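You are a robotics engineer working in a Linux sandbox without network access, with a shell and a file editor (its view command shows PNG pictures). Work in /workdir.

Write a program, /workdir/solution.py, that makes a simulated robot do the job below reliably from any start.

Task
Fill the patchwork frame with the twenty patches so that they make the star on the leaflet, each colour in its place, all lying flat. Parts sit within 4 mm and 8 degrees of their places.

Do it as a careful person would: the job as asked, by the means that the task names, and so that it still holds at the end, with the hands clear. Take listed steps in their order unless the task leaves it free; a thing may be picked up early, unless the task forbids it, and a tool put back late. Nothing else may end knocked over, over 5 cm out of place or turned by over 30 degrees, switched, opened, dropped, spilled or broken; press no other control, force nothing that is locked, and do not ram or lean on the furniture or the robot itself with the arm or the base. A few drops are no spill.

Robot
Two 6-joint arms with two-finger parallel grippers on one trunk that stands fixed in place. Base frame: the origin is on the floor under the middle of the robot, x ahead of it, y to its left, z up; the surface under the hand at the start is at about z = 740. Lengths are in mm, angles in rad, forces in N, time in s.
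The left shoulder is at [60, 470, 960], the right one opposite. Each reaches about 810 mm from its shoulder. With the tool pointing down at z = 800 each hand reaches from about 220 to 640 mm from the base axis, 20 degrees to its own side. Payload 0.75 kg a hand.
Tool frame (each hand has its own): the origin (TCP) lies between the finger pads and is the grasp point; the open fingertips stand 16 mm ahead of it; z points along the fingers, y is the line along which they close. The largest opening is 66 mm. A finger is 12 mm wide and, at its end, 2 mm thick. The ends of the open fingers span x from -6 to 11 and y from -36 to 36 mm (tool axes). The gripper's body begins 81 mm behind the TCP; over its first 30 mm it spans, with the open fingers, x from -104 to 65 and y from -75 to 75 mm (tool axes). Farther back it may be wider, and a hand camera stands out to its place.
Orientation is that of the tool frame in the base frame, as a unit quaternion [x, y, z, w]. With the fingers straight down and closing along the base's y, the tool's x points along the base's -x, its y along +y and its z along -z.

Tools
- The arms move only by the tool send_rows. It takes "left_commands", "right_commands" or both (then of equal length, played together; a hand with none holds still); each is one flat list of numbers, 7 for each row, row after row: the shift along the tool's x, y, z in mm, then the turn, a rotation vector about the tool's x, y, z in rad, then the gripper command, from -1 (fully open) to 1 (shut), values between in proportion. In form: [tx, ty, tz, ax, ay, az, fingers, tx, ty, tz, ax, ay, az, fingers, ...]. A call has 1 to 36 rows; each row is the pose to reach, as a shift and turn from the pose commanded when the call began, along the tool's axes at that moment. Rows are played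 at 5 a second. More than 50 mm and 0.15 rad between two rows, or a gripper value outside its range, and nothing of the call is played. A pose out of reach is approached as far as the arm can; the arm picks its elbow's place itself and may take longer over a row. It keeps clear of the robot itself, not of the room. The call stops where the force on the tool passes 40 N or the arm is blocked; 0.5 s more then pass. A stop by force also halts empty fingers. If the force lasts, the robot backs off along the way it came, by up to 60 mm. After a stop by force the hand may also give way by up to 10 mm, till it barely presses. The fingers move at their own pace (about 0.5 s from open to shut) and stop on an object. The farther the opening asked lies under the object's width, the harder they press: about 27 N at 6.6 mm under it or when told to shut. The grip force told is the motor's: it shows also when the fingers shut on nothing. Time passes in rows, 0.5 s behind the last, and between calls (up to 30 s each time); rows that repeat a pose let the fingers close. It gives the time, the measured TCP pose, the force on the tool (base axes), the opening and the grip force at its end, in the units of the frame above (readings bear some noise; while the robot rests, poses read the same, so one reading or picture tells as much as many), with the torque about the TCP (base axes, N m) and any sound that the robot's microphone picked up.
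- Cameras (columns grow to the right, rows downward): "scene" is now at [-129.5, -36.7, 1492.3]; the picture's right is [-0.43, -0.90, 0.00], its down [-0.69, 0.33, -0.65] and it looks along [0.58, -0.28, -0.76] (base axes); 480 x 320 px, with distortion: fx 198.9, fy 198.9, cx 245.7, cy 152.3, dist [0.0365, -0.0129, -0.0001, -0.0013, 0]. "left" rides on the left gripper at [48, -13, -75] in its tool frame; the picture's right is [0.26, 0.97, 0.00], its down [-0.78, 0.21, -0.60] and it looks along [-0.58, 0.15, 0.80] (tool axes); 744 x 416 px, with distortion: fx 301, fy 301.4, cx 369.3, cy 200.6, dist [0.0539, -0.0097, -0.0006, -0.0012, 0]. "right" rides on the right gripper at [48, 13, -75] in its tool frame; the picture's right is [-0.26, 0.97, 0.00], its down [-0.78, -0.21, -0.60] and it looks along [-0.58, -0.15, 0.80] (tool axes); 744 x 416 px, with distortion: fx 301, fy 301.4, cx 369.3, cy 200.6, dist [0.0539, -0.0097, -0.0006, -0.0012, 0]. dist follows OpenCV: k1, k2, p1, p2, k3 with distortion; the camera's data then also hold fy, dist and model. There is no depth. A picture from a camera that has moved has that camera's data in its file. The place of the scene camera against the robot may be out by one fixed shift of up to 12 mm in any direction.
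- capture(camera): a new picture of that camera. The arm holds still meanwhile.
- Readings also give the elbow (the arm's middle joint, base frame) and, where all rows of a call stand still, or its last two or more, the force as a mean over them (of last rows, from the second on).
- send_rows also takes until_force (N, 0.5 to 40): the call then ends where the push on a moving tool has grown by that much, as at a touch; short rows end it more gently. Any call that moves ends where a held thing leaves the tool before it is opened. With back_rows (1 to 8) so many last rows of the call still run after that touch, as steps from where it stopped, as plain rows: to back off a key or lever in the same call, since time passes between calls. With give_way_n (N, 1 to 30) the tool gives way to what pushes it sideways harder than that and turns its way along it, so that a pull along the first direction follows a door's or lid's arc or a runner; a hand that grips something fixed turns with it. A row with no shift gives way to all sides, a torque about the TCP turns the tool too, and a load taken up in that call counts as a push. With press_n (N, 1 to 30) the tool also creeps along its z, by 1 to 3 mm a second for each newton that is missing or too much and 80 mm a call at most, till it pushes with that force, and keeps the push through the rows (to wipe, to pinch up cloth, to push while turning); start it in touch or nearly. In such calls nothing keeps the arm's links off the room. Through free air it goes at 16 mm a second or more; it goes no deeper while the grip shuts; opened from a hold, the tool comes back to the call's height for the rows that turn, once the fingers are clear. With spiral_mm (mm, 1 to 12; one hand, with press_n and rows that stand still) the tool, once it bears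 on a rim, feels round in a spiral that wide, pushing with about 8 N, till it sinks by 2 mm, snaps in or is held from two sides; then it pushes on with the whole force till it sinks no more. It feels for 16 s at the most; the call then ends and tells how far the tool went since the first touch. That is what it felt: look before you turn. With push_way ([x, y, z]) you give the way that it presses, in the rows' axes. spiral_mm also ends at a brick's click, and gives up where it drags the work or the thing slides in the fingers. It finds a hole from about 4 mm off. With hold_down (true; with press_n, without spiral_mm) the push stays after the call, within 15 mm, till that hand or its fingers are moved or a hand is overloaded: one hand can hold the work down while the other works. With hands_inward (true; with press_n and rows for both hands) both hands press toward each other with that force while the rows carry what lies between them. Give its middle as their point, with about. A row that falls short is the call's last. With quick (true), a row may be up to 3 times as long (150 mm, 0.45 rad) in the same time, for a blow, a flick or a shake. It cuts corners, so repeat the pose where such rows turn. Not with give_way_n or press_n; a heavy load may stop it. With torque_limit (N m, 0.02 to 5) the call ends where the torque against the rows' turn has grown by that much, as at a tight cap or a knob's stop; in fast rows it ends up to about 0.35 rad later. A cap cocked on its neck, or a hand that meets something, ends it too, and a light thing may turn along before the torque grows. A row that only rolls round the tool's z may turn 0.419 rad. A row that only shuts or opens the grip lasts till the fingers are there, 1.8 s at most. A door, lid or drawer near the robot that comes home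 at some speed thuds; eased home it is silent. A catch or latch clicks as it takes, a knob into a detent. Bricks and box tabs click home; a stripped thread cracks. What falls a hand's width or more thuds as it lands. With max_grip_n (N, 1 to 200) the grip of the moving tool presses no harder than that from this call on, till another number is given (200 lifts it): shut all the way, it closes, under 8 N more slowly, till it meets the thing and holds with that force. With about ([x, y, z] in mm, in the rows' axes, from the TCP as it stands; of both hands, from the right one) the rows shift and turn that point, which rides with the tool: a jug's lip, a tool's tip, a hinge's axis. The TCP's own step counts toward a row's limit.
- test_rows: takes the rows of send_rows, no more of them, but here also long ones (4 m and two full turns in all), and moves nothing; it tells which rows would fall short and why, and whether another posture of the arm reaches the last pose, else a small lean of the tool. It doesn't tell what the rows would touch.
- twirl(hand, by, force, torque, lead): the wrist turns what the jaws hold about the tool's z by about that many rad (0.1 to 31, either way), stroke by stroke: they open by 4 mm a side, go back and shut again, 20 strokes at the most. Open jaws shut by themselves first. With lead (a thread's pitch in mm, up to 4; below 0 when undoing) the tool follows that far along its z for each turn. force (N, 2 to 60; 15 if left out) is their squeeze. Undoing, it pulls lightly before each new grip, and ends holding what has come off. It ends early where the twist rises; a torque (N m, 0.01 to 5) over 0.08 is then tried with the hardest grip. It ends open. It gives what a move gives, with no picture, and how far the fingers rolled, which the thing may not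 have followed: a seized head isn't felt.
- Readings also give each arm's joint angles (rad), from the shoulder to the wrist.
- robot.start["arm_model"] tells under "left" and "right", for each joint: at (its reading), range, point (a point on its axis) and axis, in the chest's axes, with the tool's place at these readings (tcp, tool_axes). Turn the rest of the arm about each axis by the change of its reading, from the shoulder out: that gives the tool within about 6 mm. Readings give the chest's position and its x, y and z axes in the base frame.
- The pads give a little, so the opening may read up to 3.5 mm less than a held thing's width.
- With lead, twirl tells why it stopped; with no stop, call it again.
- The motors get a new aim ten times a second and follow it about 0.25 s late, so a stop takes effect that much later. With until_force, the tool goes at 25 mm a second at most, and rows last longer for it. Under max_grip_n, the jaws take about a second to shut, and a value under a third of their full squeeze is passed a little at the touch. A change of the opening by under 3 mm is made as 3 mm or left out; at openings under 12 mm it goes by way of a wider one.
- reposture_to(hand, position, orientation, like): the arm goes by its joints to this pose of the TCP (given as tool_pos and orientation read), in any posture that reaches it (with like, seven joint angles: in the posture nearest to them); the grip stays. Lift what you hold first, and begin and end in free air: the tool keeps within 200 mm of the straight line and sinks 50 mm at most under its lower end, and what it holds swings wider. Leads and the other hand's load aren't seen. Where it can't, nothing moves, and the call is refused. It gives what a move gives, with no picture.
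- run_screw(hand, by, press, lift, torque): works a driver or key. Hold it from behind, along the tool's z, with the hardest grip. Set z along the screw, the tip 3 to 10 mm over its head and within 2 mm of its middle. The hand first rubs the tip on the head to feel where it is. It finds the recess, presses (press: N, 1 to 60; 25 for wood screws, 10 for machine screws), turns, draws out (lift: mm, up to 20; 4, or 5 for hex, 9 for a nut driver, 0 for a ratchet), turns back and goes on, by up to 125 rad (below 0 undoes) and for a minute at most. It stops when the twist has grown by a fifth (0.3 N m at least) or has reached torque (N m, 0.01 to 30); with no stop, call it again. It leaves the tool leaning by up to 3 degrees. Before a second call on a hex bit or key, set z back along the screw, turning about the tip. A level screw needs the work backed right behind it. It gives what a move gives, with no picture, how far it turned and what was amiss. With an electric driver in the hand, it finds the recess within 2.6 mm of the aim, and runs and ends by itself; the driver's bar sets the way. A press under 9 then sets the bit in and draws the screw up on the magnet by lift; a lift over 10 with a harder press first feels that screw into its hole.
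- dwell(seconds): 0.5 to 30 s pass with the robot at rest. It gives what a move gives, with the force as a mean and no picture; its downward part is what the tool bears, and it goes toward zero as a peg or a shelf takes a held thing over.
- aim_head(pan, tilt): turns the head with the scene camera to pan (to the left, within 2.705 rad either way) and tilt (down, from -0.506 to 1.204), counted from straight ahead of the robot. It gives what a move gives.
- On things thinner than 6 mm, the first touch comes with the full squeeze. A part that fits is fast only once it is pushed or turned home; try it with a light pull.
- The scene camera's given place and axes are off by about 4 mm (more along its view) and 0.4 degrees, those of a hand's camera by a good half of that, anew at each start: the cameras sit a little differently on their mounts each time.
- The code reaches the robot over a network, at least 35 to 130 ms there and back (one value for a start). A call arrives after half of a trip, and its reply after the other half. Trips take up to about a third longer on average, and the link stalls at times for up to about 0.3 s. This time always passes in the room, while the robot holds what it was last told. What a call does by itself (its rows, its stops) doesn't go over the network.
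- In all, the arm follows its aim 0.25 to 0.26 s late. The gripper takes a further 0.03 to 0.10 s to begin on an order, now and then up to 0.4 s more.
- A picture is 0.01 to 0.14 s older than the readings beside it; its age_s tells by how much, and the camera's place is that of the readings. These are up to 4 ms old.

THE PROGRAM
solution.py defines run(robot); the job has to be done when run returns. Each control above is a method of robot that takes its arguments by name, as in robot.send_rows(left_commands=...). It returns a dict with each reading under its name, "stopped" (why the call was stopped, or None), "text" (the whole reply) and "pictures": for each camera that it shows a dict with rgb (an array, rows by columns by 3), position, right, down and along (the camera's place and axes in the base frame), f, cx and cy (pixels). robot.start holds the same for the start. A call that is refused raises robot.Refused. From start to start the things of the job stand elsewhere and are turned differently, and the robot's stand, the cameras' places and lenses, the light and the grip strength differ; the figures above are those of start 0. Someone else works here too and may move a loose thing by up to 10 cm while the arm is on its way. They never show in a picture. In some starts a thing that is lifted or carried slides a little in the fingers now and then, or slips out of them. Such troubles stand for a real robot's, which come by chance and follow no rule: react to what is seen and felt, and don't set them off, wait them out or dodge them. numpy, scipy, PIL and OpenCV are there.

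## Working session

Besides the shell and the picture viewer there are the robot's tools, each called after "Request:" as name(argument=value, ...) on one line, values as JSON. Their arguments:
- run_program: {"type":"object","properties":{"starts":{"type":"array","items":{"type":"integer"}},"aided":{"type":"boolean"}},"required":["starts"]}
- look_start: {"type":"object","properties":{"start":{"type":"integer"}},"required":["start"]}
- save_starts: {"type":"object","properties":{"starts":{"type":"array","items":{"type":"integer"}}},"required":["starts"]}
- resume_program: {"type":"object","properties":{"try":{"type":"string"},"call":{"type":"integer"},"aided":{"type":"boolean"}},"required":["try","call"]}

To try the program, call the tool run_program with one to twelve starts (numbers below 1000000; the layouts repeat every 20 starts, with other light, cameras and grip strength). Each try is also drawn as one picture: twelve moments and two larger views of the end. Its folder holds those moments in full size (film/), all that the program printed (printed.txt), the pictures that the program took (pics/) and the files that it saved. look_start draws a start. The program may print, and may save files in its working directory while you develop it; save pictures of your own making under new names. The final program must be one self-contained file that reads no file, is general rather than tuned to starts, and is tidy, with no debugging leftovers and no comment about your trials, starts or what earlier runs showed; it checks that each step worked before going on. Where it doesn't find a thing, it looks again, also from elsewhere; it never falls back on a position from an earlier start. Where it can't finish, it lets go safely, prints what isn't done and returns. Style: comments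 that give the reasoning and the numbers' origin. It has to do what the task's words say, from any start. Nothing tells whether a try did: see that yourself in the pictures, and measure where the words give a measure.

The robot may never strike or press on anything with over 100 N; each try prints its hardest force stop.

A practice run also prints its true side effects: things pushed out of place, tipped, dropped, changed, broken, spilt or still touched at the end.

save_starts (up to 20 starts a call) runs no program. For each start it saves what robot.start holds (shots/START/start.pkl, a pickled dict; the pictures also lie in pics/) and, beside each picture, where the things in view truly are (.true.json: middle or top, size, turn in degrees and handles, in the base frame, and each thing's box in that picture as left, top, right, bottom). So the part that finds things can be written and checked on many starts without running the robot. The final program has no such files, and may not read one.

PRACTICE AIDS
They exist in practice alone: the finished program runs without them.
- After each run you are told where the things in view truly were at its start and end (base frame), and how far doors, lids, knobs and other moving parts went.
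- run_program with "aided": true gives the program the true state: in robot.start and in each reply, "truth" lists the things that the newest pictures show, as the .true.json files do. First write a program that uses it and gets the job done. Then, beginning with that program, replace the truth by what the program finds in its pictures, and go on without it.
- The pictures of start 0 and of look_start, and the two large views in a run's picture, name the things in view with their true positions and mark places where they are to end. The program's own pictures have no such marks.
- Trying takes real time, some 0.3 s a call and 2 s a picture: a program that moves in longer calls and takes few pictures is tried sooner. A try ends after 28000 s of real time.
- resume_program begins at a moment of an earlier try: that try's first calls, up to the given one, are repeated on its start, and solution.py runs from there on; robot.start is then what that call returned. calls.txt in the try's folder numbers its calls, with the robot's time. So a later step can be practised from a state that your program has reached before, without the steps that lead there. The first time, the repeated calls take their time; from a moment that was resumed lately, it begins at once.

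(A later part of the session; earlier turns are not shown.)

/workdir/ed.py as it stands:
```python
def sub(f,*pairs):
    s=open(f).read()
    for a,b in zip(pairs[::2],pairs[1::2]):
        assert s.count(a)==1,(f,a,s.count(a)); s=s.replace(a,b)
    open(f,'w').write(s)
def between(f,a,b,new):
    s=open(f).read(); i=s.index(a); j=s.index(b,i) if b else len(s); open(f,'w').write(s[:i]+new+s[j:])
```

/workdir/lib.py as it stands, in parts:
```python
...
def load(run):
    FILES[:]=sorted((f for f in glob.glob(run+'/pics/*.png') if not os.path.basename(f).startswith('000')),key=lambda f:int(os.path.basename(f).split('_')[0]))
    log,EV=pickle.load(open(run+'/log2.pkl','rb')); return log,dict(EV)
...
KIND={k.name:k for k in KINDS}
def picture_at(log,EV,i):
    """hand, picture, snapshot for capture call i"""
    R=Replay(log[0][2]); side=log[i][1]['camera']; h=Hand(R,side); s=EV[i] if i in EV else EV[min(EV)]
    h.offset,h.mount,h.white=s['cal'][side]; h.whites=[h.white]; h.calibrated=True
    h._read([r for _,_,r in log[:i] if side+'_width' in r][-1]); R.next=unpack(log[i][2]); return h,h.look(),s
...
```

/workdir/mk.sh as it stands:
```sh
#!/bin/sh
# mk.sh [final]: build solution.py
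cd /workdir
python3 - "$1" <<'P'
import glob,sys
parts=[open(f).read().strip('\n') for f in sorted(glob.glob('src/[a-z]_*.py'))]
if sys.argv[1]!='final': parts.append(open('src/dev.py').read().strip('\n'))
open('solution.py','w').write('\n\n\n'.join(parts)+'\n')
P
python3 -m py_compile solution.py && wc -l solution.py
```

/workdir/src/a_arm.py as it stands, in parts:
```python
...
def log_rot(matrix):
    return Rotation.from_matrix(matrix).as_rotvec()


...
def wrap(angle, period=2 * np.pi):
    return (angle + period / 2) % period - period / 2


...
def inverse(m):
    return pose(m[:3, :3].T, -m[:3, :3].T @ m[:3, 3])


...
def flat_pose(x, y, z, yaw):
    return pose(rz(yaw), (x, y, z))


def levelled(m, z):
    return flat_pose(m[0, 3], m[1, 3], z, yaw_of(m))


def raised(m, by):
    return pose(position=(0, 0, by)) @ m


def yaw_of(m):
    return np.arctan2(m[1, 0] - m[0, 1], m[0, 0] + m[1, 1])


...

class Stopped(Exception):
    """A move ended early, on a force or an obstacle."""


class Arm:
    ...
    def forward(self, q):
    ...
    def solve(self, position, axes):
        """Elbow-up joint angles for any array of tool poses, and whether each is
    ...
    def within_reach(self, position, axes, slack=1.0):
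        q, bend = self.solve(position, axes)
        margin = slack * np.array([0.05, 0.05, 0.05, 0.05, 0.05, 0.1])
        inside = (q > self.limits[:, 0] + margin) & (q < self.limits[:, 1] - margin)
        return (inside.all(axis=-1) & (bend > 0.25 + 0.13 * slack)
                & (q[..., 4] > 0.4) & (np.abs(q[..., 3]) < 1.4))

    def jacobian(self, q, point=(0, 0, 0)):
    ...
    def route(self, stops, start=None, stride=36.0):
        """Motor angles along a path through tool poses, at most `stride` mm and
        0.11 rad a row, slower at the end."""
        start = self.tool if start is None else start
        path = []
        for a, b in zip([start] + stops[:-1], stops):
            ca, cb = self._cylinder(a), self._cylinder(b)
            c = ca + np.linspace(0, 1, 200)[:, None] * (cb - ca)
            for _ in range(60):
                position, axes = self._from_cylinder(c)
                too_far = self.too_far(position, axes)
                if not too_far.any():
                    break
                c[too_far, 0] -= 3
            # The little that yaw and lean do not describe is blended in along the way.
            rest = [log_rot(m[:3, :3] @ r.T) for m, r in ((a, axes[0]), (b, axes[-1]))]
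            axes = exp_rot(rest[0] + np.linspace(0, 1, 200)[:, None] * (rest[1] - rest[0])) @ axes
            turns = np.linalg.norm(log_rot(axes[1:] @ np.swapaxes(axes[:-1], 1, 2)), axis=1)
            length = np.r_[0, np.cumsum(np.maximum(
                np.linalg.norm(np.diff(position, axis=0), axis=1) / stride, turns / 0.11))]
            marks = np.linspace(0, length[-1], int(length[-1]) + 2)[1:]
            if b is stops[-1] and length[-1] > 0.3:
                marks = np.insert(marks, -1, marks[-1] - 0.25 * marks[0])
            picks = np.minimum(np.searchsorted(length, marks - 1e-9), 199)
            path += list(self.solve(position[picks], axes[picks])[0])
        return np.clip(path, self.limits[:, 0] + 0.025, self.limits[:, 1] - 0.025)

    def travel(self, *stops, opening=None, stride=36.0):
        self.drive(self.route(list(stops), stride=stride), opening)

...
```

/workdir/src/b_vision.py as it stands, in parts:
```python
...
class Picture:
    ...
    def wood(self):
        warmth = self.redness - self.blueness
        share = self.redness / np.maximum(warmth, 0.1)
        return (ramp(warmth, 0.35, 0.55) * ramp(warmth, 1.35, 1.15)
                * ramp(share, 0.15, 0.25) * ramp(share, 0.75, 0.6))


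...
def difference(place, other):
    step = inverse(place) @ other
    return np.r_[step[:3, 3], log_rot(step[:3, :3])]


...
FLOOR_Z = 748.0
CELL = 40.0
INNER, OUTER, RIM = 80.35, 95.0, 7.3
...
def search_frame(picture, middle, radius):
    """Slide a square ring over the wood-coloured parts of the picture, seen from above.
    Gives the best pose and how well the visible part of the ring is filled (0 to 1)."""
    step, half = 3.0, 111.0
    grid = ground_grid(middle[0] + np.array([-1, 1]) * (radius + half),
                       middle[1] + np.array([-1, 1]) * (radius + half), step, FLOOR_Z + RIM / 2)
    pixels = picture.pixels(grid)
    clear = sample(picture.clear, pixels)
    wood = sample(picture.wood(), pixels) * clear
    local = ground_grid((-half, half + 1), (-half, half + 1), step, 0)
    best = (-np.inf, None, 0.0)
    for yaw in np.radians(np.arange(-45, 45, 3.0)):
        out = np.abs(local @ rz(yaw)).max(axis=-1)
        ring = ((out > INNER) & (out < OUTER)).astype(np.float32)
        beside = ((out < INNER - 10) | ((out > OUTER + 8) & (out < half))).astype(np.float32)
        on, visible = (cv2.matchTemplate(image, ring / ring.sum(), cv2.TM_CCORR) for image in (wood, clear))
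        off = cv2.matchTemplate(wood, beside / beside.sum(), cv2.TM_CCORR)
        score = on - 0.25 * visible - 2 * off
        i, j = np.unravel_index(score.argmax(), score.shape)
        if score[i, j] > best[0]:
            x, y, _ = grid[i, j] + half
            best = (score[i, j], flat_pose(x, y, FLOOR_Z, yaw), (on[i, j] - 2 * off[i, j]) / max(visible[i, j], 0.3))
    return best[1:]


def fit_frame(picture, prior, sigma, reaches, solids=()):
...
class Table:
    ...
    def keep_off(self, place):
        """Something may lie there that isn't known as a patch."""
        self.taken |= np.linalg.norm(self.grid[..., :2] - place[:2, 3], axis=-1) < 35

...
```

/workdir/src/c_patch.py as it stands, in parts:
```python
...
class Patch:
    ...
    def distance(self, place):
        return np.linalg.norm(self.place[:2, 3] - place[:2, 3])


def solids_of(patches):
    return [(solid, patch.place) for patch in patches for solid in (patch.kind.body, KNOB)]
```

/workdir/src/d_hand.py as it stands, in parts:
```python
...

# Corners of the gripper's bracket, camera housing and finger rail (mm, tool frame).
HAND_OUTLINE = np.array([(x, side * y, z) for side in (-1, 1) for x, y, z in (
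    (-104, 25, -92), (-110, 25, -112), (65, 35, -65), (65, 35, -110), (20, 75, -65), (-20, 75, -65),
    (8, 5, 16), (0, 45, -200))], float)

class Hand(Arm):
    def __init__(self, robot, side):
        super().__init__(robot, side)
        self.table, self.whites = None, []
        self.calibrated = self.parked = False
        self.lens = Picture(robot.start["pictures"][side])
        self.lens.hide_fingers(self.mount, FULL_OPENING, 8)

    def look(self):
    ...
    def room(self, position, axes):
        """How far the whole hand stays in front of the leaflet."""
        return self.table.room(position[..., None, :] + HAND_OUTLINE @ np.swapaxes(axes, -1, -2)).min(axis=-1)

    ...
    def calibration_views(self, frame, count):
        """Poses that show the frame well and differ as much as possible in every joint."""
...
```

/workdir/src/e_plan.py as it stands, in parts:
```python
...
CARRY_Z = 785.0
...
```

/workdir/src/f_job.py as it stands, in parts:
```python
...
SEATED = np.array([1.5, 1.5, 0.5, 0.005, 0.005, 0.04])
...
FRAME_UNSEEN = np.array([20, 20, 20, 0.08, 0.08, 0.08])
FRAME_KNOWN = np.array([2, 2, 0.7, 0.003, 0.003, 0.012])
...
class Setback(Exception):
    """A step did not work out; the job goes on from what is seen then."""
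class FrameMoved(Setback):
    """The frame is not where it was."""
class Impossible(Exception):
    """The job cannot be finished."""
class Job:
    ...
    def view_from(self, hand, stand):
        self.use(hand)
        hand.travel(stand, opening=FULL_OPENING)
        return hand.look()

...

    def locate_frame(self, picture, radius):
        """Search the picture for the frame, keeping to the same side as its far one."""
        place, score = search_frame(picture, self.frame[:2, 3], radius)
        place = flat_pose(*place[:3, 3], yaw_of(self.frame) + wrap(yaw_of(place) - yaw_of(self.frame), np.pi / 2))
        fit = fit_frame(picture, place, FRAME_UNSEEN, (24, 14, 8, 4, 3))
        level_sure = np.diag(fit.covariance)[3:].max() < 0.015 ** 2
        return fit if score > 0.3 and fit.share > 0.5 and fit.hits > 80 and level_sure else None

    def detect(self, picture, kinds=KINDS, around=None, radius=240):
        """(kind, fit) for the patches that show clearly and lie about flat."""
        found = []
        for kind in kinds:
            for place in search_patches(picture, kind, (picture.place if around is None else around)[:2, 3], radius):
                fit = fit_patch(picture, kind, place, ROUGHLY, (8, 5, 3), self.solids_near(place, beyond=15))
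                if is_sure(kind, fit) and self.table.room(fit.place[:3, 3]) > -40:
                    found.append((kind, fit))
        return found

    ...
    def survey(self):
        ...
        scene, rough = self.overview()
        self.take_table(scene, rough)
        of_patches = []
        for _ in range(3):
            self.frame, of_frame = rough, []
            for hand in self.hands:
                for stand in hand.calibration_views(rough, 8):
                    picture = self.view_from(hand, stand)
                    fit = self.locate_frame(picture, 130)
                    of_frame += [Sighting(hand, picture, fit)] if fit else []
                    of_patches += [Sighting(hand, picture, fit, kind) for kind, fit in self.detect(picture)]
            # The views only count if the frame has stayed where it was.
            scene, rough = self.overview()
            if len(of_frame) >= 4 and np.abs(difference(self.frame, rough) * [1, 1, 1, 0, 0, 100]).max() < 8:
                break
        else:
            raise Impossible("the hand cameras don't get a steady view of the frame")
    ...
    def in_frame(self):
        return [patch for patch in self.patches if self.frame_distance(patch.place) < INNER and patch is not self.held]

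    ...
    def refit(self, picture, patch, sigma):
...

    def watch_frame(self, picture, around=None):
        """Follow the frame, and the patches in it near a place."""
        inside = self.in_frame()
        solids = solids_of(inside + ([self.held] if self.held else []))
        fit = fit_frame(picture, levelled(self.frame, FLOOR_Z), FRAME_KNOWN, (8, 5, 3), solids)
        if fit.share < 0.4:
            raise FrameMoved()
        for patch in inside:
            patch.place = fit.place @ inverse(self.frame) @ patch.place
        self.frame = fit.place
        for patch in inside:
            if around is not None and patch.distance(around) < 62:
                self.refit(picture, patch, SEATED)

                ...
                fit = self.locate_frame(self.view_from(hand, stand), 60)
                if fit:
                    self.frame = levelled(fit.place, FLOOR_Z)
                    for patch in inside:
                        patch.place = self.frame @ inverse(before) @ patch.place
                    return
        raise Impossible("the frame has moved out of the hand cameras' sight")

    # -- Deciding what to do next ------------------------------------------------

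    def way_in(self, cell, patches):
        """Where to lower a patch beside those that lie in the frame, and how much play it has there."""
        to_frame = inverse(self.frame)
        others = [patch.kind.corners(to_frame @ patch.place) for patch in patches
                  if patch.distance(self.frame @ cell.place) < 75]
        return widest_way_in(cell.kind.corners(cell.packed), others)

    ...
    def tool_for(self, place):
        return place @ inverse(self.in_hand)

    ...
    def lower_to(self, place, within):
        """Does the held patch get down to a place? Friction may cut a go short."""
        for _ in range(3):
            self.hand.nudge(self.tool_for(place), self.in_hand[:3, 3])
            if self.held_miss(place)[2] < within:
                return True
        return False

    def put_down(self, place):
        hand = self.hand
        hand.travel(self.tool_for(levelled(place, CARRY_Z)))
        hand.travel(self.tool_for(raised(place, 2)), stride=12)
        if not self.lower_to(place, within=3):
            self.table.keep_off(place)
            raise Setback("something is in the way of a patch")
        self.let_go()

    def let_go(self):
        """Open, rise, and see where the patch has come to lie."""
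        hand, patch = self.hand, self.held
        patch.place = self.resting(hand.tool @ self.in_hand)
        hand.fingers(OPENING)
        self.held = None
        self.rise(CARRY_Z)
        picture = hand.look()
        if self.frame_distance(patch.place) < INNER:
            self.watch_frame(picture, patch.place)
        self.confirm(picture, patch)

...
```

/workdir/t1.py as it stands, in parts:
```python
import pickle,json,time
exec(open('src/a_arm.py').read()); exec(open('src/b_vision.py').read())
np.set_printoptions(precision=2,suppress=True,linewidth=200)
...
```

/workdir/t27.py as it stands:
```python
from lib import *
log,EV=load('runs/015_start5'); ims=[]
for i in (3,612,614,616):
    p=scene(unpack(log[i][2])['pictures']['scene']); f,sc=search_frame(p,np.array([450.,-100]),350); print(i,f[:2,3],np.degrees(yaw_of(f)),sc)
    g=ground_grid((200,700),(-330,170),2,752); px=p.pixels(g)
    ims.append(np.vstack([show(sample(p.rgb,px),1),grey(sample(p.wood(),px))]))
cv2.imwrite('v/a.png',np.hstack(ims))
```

View /workdir/v/a.png

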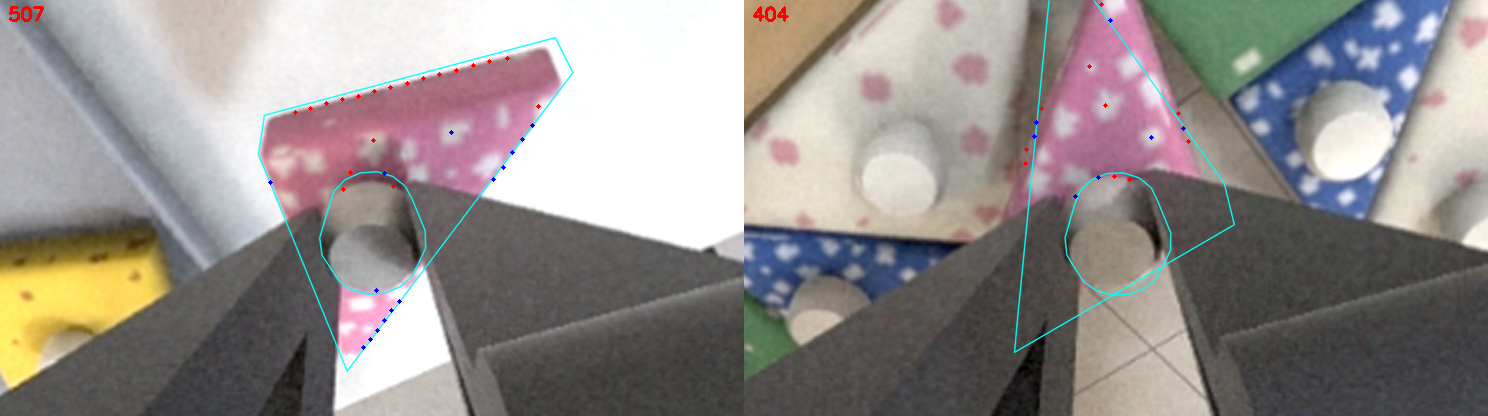

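```bash
cd /workdir && python3 - <<'E'
from ed import *
a='src/a_arm.py'; d='src/d_hand.py'; j='src/f_job.py'; b='src/b_vision.py'
s=open(d).read(); i=s.index('# Corners of the gripper'); k=s.index('class Hand(Arm)'); block=s[i:k].rstrip()+'\n'
open(d,'w').write(s[:i].rstrip()+'\n\n'+s[k:])
sub(a,'''

class Stopped(''',block+'''# The trunk's foot, which the robot won't let the hand meet: its front and top (mm), mapped with test_rows.
BODY_FRONT, BODY_TOP = 180.0, 930.0


def hand_corners(position, axes):
    return position[..., None, :] + HAND_OUTLINE @ np.swapaxes(axes, -1, -2)


class Stopped(''',
'''        return (inside.all(axis=-1) & (bend > 0.25 + 0.13 * slack)
                & (q[..., 4] > 0.4) & (np.abs(q[..., 3]) < 1.4))
''','''        return (inside.all(axis=-1) & (bend > 0.25 + 0.13 * slack) & (q[..., 4] > 0.4) & (np.abs(q[..., 3]) < 1.4)
                & (self.body_room(q) > 8 * slack))

    def body_room(self, q):
        """How far the hand stays in front of the trunk's foot; the robot goes by the motor angles."""
        tool = self.forward(q)
        corners = hand_corners(tool[..., :3, 3], tool[..., :3, :3])
        return (corners[..., 0] - BODY_FRONT + 3 * np.maximum(corners[..., 2] - BODY_TOP, 0)).min(axis=-1)
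''',
'''            turns = np.linalg.norm(log_rot(axes[1:]''','''            # A hand that turns near the trunk swings out to pass it.
            room = self.body_room(self.solve(position, axes)[0])
            position[:, 0] += np.maximum(min(room[0], room[-1], 15) - room, 0)
            turns = np.linalg.norm(log_rot(axes[1:]''')
sub(d,"self.table.room(position[..., None, :] + HAND_OUTLINE @ np.swapaxes(axes, -1, -2))","self.table.room(hand_corners(position, axes))")
sub(b,'''        beside = ((out < INNER - 10) | ((out > OUTER + 8) & (out < half))).astype(np.float32)
''','''        # The very middle doesn't count: the yellow patches there may pass for wood.
        beside = (((out > CELL + 10) & (out < INNER - 10)) | ((out > OUTER + 8) & (out < half))).astype(np.float32)
''')
between(j,'    def locate_frame','    def detect','''    def locate_frame(self, picture):
        """Search the picture for the frame, keeping to the same side as its far one. It may
        have been moved by 100 mm."""
        place, score = search_frame(picture, self.frame[:2, 3], 130)
        place = flat_pose(*place[:3, 3], yaw_of(self.frame) + wrap(yaw_of(place) - yaw_of(self.frame), np.pi / 2))
        solids = [(solid, place @ inverse(self.frame) @ at) for solid, at in solids_of(self.in_frame())]
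        fit = fit_frame(picture, place, FRAME_UNSEEN, (24, 14, 8, 4, 3), solids)
        if solids:
            # Patches hide most of the lines that tell its tilt, but by then that is known.
            fit = fit_frame(picture, levelled(fit.place, FLOOR_Z), FRAME_KNOWN, (8, 5, 3), solids)
        level_sure = np.diag(fit.covariance)[3:].max() < 0.015 ** 2
        return fit if score > 0.3 and fit.share > 0.5 and fit.hits > (50 if solids else 80) and level_sure else None

''')
sub(j,'self.locate_frame(picture, 130)','self.locate_frame(picture)')
between(j,'    def watch_frame','    # -- Deciding','''    def move_frame(self, place):
        for patch in self.in_frame():
            patch.place = place @ inverse(self.frame) @ patch.place
        self.frame = place

    def watch_frame(self, picture, around=None):
        """Follow the frame, and the patches in it near a place. Where they hide too much
        of it, they show in its stead that it hasn't moved."""
        solids = solids_of(self.in_frame() + ([self.held] if self.held else []))
        fit = fit_frame(picture, levelled(self.frame, FLOOR_Z), FRAME_KNOWN, (8, 5, 3), solids)
        seen = fit.share > 0.4 and fit.hits > 25
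        if seen:
            self.move_frame(fit.place)
        near = [patch for patch in self.in_frame() if around is not None and patch.distance(around) < 62]
        if sum(self.refit(picture, patch, SEATED) for patch in near) < 2 and not seen:
            raise FrameMoved()

    def find_frame_again(self):
        for count in (3, 8):
            for hand in self.hands:
                for stand in hand.calibration_views(self.frame, count):
                    fit = self.locate_frame(self.view_from(hand, stand))
                    if fit:
                        return self.move_frame(levelled(fit.place, FLOOR_Z))
        raise Impossible("the frame has moved out of the hand cameras' sight")

''')
between(j,'    def put_down','    def let_go','''    def put_down(self, place):
        try:
            self.hand.travel(self.tool_for(levelled(place, CARRY_Z)))
            self.hand.travel(self.tool_for(raised(place, 2)), stride=12)
            if not self.lower_to(place, within=3):
                raise Setback("something is in the way of a patch")
        except (Setback, Stopped):
            self.table.keep_off(place)
            raise
        self.let_go()

''')
E
cat > t28.py <<'E'
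from lib import *
# locate_frame on filled / partly filled frames with a wrong prior
rng=np.random.default_rng(0)
for run in sys.argv[1:]:
    log,EV=load(run); L=open(run+'/dev.txt').read().split('\n')
    a=[int(l.split()[0]) for l in L if 'INSPECT' in l][0]; b=[int(l.split()[0]) for l in L if ' inspect ' in l][0]
    out=[]
    for i in [i for i in sorted(EV) if a<=i<=b]:
        h,p,s=picture_at(log,EV,i); J=Job.__new__(Job); J.held=None; J.frame=s['frame']; J.patches=[Patch(KIND[n],pl) for n,pl in s['patches']]
        F=J.frame; J.move_frame(flat_pose(*(F[:2,3]+rng.uniform(-70,70,2)),748,yaw_of(F)+rng.uniform(-.3,.3)))
        pl,sc=search_frame(p,J.frame[:2,3],130); f=J.locate_frame(p)
        out.append('%.2f %s %s'%(sc,(pl-F)[:2,3].round(),'%.2f/%d %s'%(f.share,f.hits,(difference(F,f.place)*[1,1,1,0,0,57])[[0,1,2,5]].round(1)) if f else None))
    print(run[5:],' | '.join(out))
E
export OMP_NUM_THREADS=1 OPENBLAS_NUM_THREADS=1; python3 t27.py; python3 t28.py runs/015_start{1,7,8,9,10,11,12,13,15,16}
```

```text
3 [421. -48.] 0.0 0.52830166
612 [421. -48.] 0.0 0.37873968
614 [424. -48.] 0.0 0.3714118
616 [424. -48.] 0.0 0.43335426
015_start1 0.47 [3. 9.] None | 0.60 [3. 1.] 0.78/175 [-0.6 -0.3  0.2  0.1] | 0.72 [2. 1.] 0.84/220 [ 0.3 -0.1  0.  -0.2] | 0.65 [3. 1.] 0.64/182 [2.6 0.4 0.6 0. ]
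015_start7 0.67 [ 1. -6.] 0.87/74 [-0.7 -1.8 -0.7  0.1] | 0.68 [2. 2.] 0.73/185 [-0.3  1.5  0.2 -0. ] | 0.66 [1. 0.] 0.75/174 [ 0.2 -0.5  0.   0. ] | 0.65 [0. 2.] 0.94/180 [ 0.1  0.2 -0.2 -0. ]
015_start8 0.52 [3. 7.] None | 0.57 [ 3. -2.] 0.64/117 [-0.2  1.6  0.3  0.2] | 0.67 [1. 1.] 0.95/150 [ 0.3  0.5  0.  -0.2] | 0.66 [ 0. -0.] 0.78/192 [-1.  -0.   0.1 -0. ]
015_start9 0.56 [ 0. -0.] 0.71/66 [ 0.3 -0.3 -0.  -0. ] | 0.68 [0. 0.] 0.81/107 [-1.4  3.5 -1.1 -0.4] | 0.74 [0. 0.] 0.94/220 [ 0.3 -0.2 -0.2  0. ] | 0.66 [-0. -0.] 0.88/186 [-0.1 -0.1 -0.1  0. ]
015_start10 0.67 [4. 1.] 0.76/89 [-0.1  0.2 -0.1  0. ] | 0.68 [5. 1.] 0.92/178 [ 0.1  0.1  0.1 -0.3] | 0.67 [0. 1.] 0.78/187 [ 0.1 -0.2  0.1  0.4] | 0.68 [1. 0.] 0.74/203 [-0.1 -0.3  0.4 -0.2]
015_start11 0.54 [-5.  5.] 0.60/58 [-0.3 -0.6 -0.1 -0. ] | 0.68 [1. 7.] 0.82/118 [-0.6  0.4 -0.4  0.3] | 0.73 [5. 1.] 0.78/116 [ 0.6  0.4 -0.2  0.3] | 0.69 [ 4. -1.] 0.90/176 [ 0.5 -0.6 -0.2  0.1] | 0.66 [-0.  3.] 0.78/218 [ 0.2  0.7 -0.8 -0.1]
015_start12 0.61 [-5. -2.] 0.76/79 [-0.7 -1.  -0.9  0. ] | 0.60 [ 2. -1.] 0.67/161 [ 0.1  0.3  0.2 -0. ] | 0.65 [2. 0.] 0.76/156 [-0.3  0.1  0.3 -0.4] | 0.77 [-1.  5.] 0.83/60 [ 1.7 -0.1  0.1 -0.2]
015_start13 0.47 [-1.  2.] None | 0.66 [2. 8.] 0.84/132 [-0.4  1.2 -0.2  0.1] | 0.70 [ 2. -3.] 0.85/128 [ 0.1 -0.9  0.1  0. ] | 0.69 [1. 2.] 0.73/174 [-0.1  0.2  0.2  0. ]
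015_start15 0.44 [-1.  2.] None | 0.70 [2. 4.] 0.98/86 [ 0.1  0.8 -0.2 -0.1] | 0.62 [ 4. -3.] 0.74/125 [-2.   0.4  1.6  0.2] | 0.40 [ 1. -5.] 0.61/114 [0.8 0.1 0.2 0. ]
015_start16 0.67 [-1. -0.] 0.82/111 [-0.2 -0.3 -0.3 -0.1] | 0.65 [5. 1.] 0.78/193 [-0.3  0.3  0.5 -0.2] | 0.66 [-2.  5.] 0.93/130 [-0.3 -0.2 -0.6 -0. ] | 0.72 [4. 1.] 0.80/95 [ 0.2  3.5  0.  -0. ]
```

```bash
cd /workdir && ./mk.sh && wc -l solution.py src/*.py
```

```text
1954 solution.py
  1954 solution.py
   379 src/a_arm.py
   405 src/b_vision.py
   217 src/c_patch.py
   168 src/d_hand.py
    75 src/dev.py
   137 src/e_plan.py
   563 src/f_job.py
  3898 total
```

```bash
cd /workdir && cat src/a_arm.py
```

```text
import itertools

import cv2
import numpy as np
from scipy.ndimage import gaussian_filter1d
from scipy.optimize import least_squares
from scipy.spatial import ConvexHull
from scipy.spatial.distance import pdist
from scipy.spatial.transform import Rotation


# ----------------------------------------------------------------------------
# Geometry
# ----------------------------------------------------------------------------

def turn_about(axis, angle):
    """Rotation matrices about x, y or z (axis 0, 1, 2) for any array of angles."""
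    angle = np.asarray(angle, float)
    i, j = (axis + 1) % 3, (axis + 2) % 3
    m = np.zeros(angle.shape + (3, 3))
    m[..., axis, axis] = 1
    m[..., i, i] = m[..., j, j] = np.cos(angle)
    m[..., j, i] = np.sin(angle)
    m[..., i, j] = -np.sin(angle)
    return m


def rz(angle):
    return turn_about(2, angle)


def ry(angle):
    return turn_about(1, angle)


def exp_rot(vector):
    return Rotation.from_rotvec(vector).as_matrix()


def log_rot(matrix):
    return Rotation.from_matrix(matrix).as_rotvec()


def apply(matrix, vector):
    return np.einsum("...ij,...j->...i", matrix, np.asarray(vector, float))


def wrap(angle, period=2 * np.pi):
    return (angle + period / 2) % period - period / 2


def pose(rotation=np.eye(3), position=(0, 0, 0)):
    m = np.eye(4)
    m[:3, :3] = rotation
    m[:3, 3] = position
    return m


def inverse(m):
    return pose(m[:3, :3].T, -m[:3, :3].T @ m[:3, 3])


def carry(m, points):
    return np.asarray(points, float) @ m[:3, :3].T + m[:3, 3]


def flat_pose(x, y, z, yaw):
    return pose(rz(yaw), (x, y, z))


def levelled(m, z):
    return flat_pose(m[0, 3], m[1, 3], z, yaw_of(m))


def raised(m, by):
    return pose(position=(0, 0, by)) @ m


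def yaw_of(m):
    return np.arctan2(m[1, 0] - m[0, 1], m[0, 0] + m[1, 1])


def tool_axes(yaw, lean):
    """Tool pointing down, closing line level. The camera looks towards `yaw`;
    a positive lean swings the fingers towards the camera's side, which puts the
    camera on top."""
    return rz(yaw) @ ry(np.pi + np.asarray(lean, float))


def yaw_and_lean(axes):
    yaw = np.arctan2(-axes[0, 1], axes[1, 1])
    along = rz(-yaw) @ axes[:, 2]
    return yaw, np.arctan2(-along[0], -along[2])


# ----------------------------------------------------------------------------
# One arm: kinematics and motion
# ----------------------------------------------------------------------------

JOINTS = [0, 1, 3, 4, 5, 6]      # the third of the seven listed joints is fixed
FULL_OPENING = 66.0
# Half width of each joint's friction band (rad), from slow steps to and fro.
FRICTION = np.array([4.5, 11.5, 8.0, 2.5, 3.0, 4.5]) * 1e-3
# Scatter of where a joint comes to rest (rad); 3 mrad in the wrist is 0.6 mm at the tip.
SCATTER = np.array([1.3, 2.0, 1.8, 2.7, 3.5, 3.0]) * 1e-3
# Under the arm's weight the shoulder and the elbow rest this far below their aim (rad).
SAG = np.array([0, 16.0, 9.0, 0, 0, 0]) * 1e-3
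# Hand cameras in the tool frame, as the robot reports them (position, rotation vector).
MOUNT = {"right": ([47.6, 12.7, -74.8], [-0.447, -0.583, 1.760]),
         "left": ([47.7, -12.4, -74.6], [-0.5445, -0.419, 1.265])}
# Corners of the gripper's bracket, camera housing and finger rail (mm, tool frame).
HAND_OUTLINE = np.array([(x, side * y, z) for side in (-1, 1) for x, y, z in (
    (-104, 25, -92), (-110, 25, -112), (65, 35, -65), (65, 35, -110), (20, 75, -65), (-20, 75, -65),
    (8, 5, 16), (0, 45, -200))], float)
# The trunk's foot, which the robot won't let the hand meet: its front and top (mm), mapped with test_rows.
BODY_FRONT, BODY_TOP = 180.0, 930.0


def hand_corners(position, axes):
    return position[..., None, :] + HAND_OUTLINE @ np.swapaxes(axes, -1, -2)


class Stopped(Exception):
    """A move ended early, on a force or an obstacle."""


class Arm:
    """Joint angles here are in a common sign convention for both arms. `q` is
    what the motors read; the links truly stand at q + offset."""

    def __init__(self, robot, side):
        self.robot, self.side = robot, side
        self._take_model(robot.start)
        self.given_mount = pose(exp_rot(MOUNT[side][1]), MOUNT[side][0])
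        self.offset = np.zeros(6)
        self.mount = self.given_mount.copy()
        self._read(robot.start)
        self.opening = FULL_OPENING
        self.band = np.stack([np.zeros(6), FRICTION], axis=1)
        self._resync()

    def _take_model(self, start):
        """Unwind the given model to its zero pose, where the arm stands straight
        up with axes z, y, y, z, y, z, and read the link lengths off it."""
        model = start["arm_model"][self.side]
        points, axes = np.array(model["point"])[JOINTS], np.array(model["axis"])[JOINTS]
        m, straight, self.sign = np.eye(4), [], np.ones(6)
        for i, angle in enumerate(np.array(model["at"])[JOINTS]):
            straight.append(carry(m, points[i]))
            self.sign[i] = np.sign((m[:3, :3] @ axes[i])[[2, 1, 1, 2, 1, 2][i]])
            r = exp_rot(-angle * axes[i] / np.linalg.norm(axes[i]))
            m = m @ pose(r, points[i] - r @ points[i])
        self.shoulder = straight[1] + start["chest position"]
        self.upper = (straight[2] - straight[1]) * [1, 0, 1]
        self.fore = straight[4][2] - straight[2][2]
        self.hand = carry(m, model["tcp"])[2] - straight[4][2]
        self.limits = np.sort(np.array(model["range"])[JOINTS] * self.sign[:, None], axis=1)

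    def forward(self, q):
        q = np.asarray(q, float)
        upper = rz(q[..., 0]) @ ry(q[..., 1])
        fore = upper @ ry(q[..., 2])
        axes = fore @ rz(q[..., 3]) @ ry(q[..., 4]) @ rz(q[..., 5])
        m = np.zeros(q.shape[:-1] + (4, 4))
        m[..., :3, :3] = axes
        m[..., :3, 3] = (self.shoulder + upper @ self.upper + fore[..., 2] * self.fore
                         + axes[..., 2] * self.hand)
        m[..., 3, 3] = 1
        return m

    def solve(self, position, axes):
        """Elbow-up joint angles for any array of tool poses, and whether each is
        usable: 3 to 5 degrees inside the limits, to leave room for friction and
        small corrections, and with the elbow bent by 20 degrees or more."""
        wrist = position - axes[..., 2] * self.hand - self.shoulder
        out, up = np.hypot(wrist[..., 0], wrist[..., 1]), wrist[..., 2]
        a, b, d = np.linalg.norm(self.upper), self.fore, np.hypot(out, up)
        crank = np.arctan2(self.upper[0], self.upper[2])
        bend = np.arccos(np.clip((d * d - a * a - b * b) / (2 * a * b), -1, 1))
        q1 = np.arctan2(wrist[..., 1], wrist[..., 0])
        q2 = np.arctan2(out, up) - np.arctan2(b * np.sin(bend), a + b * np.cos(bend)) - crank
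        q3 = bend + crank
        m = np.swapaxes(rz(q1) @ ry(q2 + q3), -1, -2) @ axes
        q = np.stack([q1, q2, q3, np.arctan2(m[..., 1, 2], m[..., 0, 2]),
                      np.arccos(np.clip(m[..., 2, 2], -1, 1)),
                      np.arctan2(m[..., 2, 1], -m[..., 2, 0])], axis=-1) - self.offset
        return q, bend

    def within_reach(self, position, axes, slack=1.0):
        q, bend = self.solve(position, axes)
        margin = slack * np.array([0.05, 0.05, 0.05, 0.05, 0.05, 0.1])
        inside = (q > self.limits[:, 0] + margin) & (q < self.limits[:, 1] - margin)
        return (inside.all(axis=-1) & (bend > 0.25 + 0.13 * slack) & (q[..., 4] > 0.4) & (np.abs(q[..., 3]) < 1.4)
                & (self.body_room(q) > 8 * slack))

    def body_room(self, q):
        """How far the hand stays in front of the trunk's foot; the robot goes by the motor angles."""
        tool = self.forward(q)
        corners = hand_corners(tool[..., :3, 3], tool[..., :3, :3])
        return (corners[..., 0] - BODY_FRONT + 3 * np.maximum(corners[..., 2] - BODY_TOP, 0)).min(axis=-1)

    def jacobian(self, q, point=(0, 0, 0)):
        """Shift of a point of the tool and turn of the tool, per joint."""
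        h = 1e-5
        m = self.forward(np.vstack([q, q + h * np.eye(6)]))
        p = m[:, :3, :3] @ np.asarray(point, float) + m[:, :3, 3]
        return np.hstack([p[1:] - p[0], log_rot(m[1:, :3, :3] @ m[0, :3, :3].T)]).T / h

    def match(self, q, tool, turn_sigma):
        """The angles are told to 1 mrad only (0.5 mm at the hand), poses more
        finely: adjust q to a pose that was told."""
        now = self.forward(q)
        weight = 1 / np.array([0.05] * 3 + [turn_sigma] * 3)
        miss = np.r_[tool[:3, 3] - now[:3, 3], log_rot(tool[:3, :3] @ now[:3, :3].T)] * weight
        j = self.jacobian(q) * weight[:, None]
        return q + np.linalg.solve(j.T @ j + np.eye(6) / 2e-3 ** 2, j.T @ miss)

    def _read(self, reply):
        told = pose(Rotation.from_quat(reply[self.side + "_orientation"]).as_matrix(),
                    reply[self.side + "_tool_pos"])
        q = np.array(reply[self.side + "_joint angles"])[JOINTS] * self.sign
        self.q = self.match(q, told, 1e-3)
        self.width = reply[self.side + "_width"]

    def _resync(self):
        """The robot's commanded pose is not told; after a stop it is about where
        the arm stands."""
        self.commanded = self.q - SAG
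        self.band[:, 0] = SAG
        self.band_cov = np.array([np.diag([w * w, (0.2 * w) ** 2]) for w in FRICTION])

    @property
    def tool(self):
        return self.forward(self.q + self.offset)

    def _play(self, aims, opening=None, **options):
        """Command a list of joint angles, one a row; steps too long for a row are split."""
        self.opening = self.opening if opening is None else opening
        path = [self.commanded]
        for aim in aims:
            step = inverse(self.forward(path[-1])) @ self.forward(aim)
            parts = max(np.linalg.norm(step[:3, 3]) / 46, np.linalg.norm(log_rot(step[:3, :3])) / 0.14)
            path += list(np.linspace(path[-1], aim, int(parts) + 2)[1:])
        poses, first = self.forward(path), 1
        while first < len(path):
            # Rows are relative to the call's start: keep each call under half a turn.
            origin, rows = inverse(self.forward(self.commanded)), []
            for i in range(first, min(first + 36, len(path))):
                step = origin @ poses[i]
                turn = log_rot(step[:3, :3])
                if rows and np.linalg.norm(turn) > 2.8:
                    break
                rows += [*step[:3, 3], *turn, 1 - 2 * self.opening / FULL_OPENING]
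            first += len(rows) // 7
            reply = self.robot.send_rows(**{self.side + "_commands": [float(v) for v in rows]}, **options)
            self._read(reply)
            self.commanded = path[first - 1]
            if reply["stopped"] or any("out of reach" in key for key in reply):
                self._resync()
                raise Stopped(reply["stopped"] or "out of reach")

    def _learn_friction(self, before, aim, way):
        """A joint that has moved rests at aim + bias - way * half width. A small
        Kalman filter per joint follows both as the posture changes."""
        moved = self.q - before
        travel = min(np.abs(moved[:3]).sum() + 0.2 * np.abs(moved[3:]).sum(), 0.6)
        for j in range(6):
            cov = self.band_cov[j] + np.diag([(0.3e-3 + 5e-3 * travel) ** 2, (1.5e-3 * travel) ** 2])
            if way[j]:
                h = np.array([1.0, -way[j]])
                miss = self.q[j] - aim[j] - h @ self.band[j]
                # A joint that stayed put only tells that its band is wider than the push.
                if moved[j] * way[j] > 0.7e-3 or miss * way[j] < 0:
                    gain = cov @ h / (h @ cov @ h + SCATTER[j] ** 2)
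                    self.band[j] += gain * np.clip(miss, -0.02, 0.02)
                    cov = cov - np.outer(gain, h @ cov)
            self.band_cov[j] = cov
        self.band[:, 1] = np.clip(self.band[:, 1], 0.4 * FRICTION, 2 * FRICTION)

    def drive(self, path, opening=None):
        """Follow motor angles. Each joint is led by its friction; at the end the
        command returns to the middle of the band, so that nothing creeps on."""
        before = self.q.copy()
        path = np.vstack([before, path])
        steps = np.diff(path, axis=0)
        way, aims = np.zeros(6), []
        for target, step in zip(path[1:], steps):
            way = np.where(np.abs(step) > 1e-4, np.sign(step), way)
            aims.append(target - self.band[:, 0] + way * self.band[:, 1])
        rest = path[-1] - self.band[:, 0]
        self._play(aims + [aims[-1]] * 2 + [rest], opening)
        # Only joints that did not just turn back have surely reached the band's edge.
        steady = np.abs(path[-1] - path[max(0, len(path) - 5)]) >= 0.8 * np.abs(steps[-4:]).sum(axis=0)
        self._learn_friction(before, aims[-1], way * steady)

    def _cylinder(self, tool):
        """Radius and bearing from the shoulder, height, spin of the hand against
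        that bearing, and lean. Paths straight in these never wind the last joint
        past its end."""
        out = tool[:3, 3] - self.shoulder
        bearing = np.arctan2(out[1], out[0])
        yaw, lean = yaw_and_lean(tool[:3, :3])
        roll = self.solve(tool[:3, 3], tool[:3, :3])[0][5] + self.offset[5]
        return np.array([np.hypot(out[0], out[1]), bearing, tool[2, 3],
                         -roll + wrap(yaw - bearing + roll), lean])

    def _from_cylinder(self, c):
        position = np.stack([self.shoulder[0] + c[:, 0] * np.cos(c[:, 1]),
                             self.shoulder[1] + c[:, 0] * np.sin(c[:, 1]), c[:, 2]], axis=1)
        return position, tool_axes(c[:, 1] + c[:, 3], c[:, 4])

    def too_far(self, position, axes):
        """Where a path has to be drawn in towards the shoulder."""
        q, bend = self.solve(position, axes)
        return (bend < 0.27) | (q[:, 1] > self.limits[1, 1] - 0.02)

    def route(self, stops, start=None, stride=36.0):
        """Motor angles along a path through tool poses, at most `stride` mm and
        0.11 rad a row, slower at the end."""
        start = self.tool if start is None else start
        path = []
        for a, b in zip([start] + stops[:-1], stops):
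            ca, cb = self._cylinder(a), self._cylinder(b)
            c = ca + np.linspace(0, 1, 200)[:, None] * (cb - ca)
            for _ in range(60):
                position, axes = self._from_cylinder(c)
                too_far = self.too_far(position, axes)
                if not too_far.any():
                    break
                c[too_far, 0] -= 3
            # The little that yaw and lean do not describe is blended in along the way.
            rest = [log_rot(m[:3, :3] @ r.T) for m, r in ((a, axes[0]), (b, axes[-1]))]
            axes = exp_rot(rest[0] + np.linspace(0, 1, 200)[:, None] * (rest[1] - rest[0])) @ axes
            # A hand that turns near the trunk swings out to pass it.
            room = self.body_room(self.solve(position, axes)[0])
            position[:, 0] += np.maximum(min(room[0], room[-1], 15) - room, 0)
            turns = np.linalg.norm(log_rot(axes[1:] @ np.swapaxes(axes[:-1], 1, 2)), axis=1)
            length = np.r_[0, np.cumsum(np.maximum(
                np.linalg.norm(np.diff(position, axis=0), axis=1) / stride, turns / 0.11))]
            marks = np.linspace(0, length[-1], int(length[-1]) + 2)[1:]
            if b is stops[-1] and length[-1] > 0.3:
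                marks = np.insert(marks, -1, marks[-1] - 0.25 * marks[0])
            picks = np.minimum(np.searchsorted(length, marks - 1e-9), 199)
            path += list(self.solve(position[picks], axes[picks])[0])
        return np.clip(path, self.limits[:, 0] + 0.025, self.limits[:, 1] - 0.025)

    def travel(self, *stops, opening=None, stride=36.0):
        self.drive(self.route(list(stops), stride=stride), opening)

    def nudge(self, target, point, hold_height=False, stride=4.0):
        """Bring a point of the tool to its place at `target` with few joints. The
        shoulder's pitch gives the height and the wrist the rest: the wrist's
        friction band is 1 mm at the fingertips against 3 mm for the big joints,
        and 1 mm sideways costs only a quarter degree of lean."""
        now = self.tool
        miss = np.r_[carry(target, point) - carry(now, point), log_rot(target[:3, :3] @ now[:3, :3].T)]
        j = self.jacobian(self.q + self.offset, point)
        rows, joints = ([0, 1, 5], [3, 4, 5]) if hold_height else ([0, 1, 2, 5], [1, 3, 4, 5])
        step = np.zeros(6)
        step[joints] = np.linalg.solve(j[np.ix_(rows, joints)], miss[rows])
        if np.linalg.norm((miss - j @ step)[3:5]) > 0.017:
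            step = np.linalg.solve(j, miss)
        step[np.abs(step) < [4e-4, 4e-4, 4e-4, 5e-4, 5e-4, 3e-3]] = 0
        count = int(max(np.linalg.norm(miss[:3]) / stride, np.abs(step).max() / 0.06)) + 1
        path = self.q + np.linspace(0, 1, count + 1)[1:, None] * step
        self.drive(np.clip(path, self.limits[:, 0] + 0.015, self.limits[:, 1] - 0.015))

    def settle(self, target, point, across, height, tries=6):
        """Nudge until the readings put the point within the tolerances."""
        for _ in range(tries):
            now = self.tool
            miss = carry(target, point) - carry(now, point)
            twist = abs(log_rot(target[:3, :3] @ now[:3, :3].T)[2])
            if np.hypot(*miss[:2]) < across and abs(miss[2]) < height and twist < 0.02 * across:
                return
            self.nudge(target, point, hold_height=abs(miss[2]) < height)

    def fingers(self, opening, rows=3, **options):
        self._play([self.commanded] * rows, opening, **options)
```

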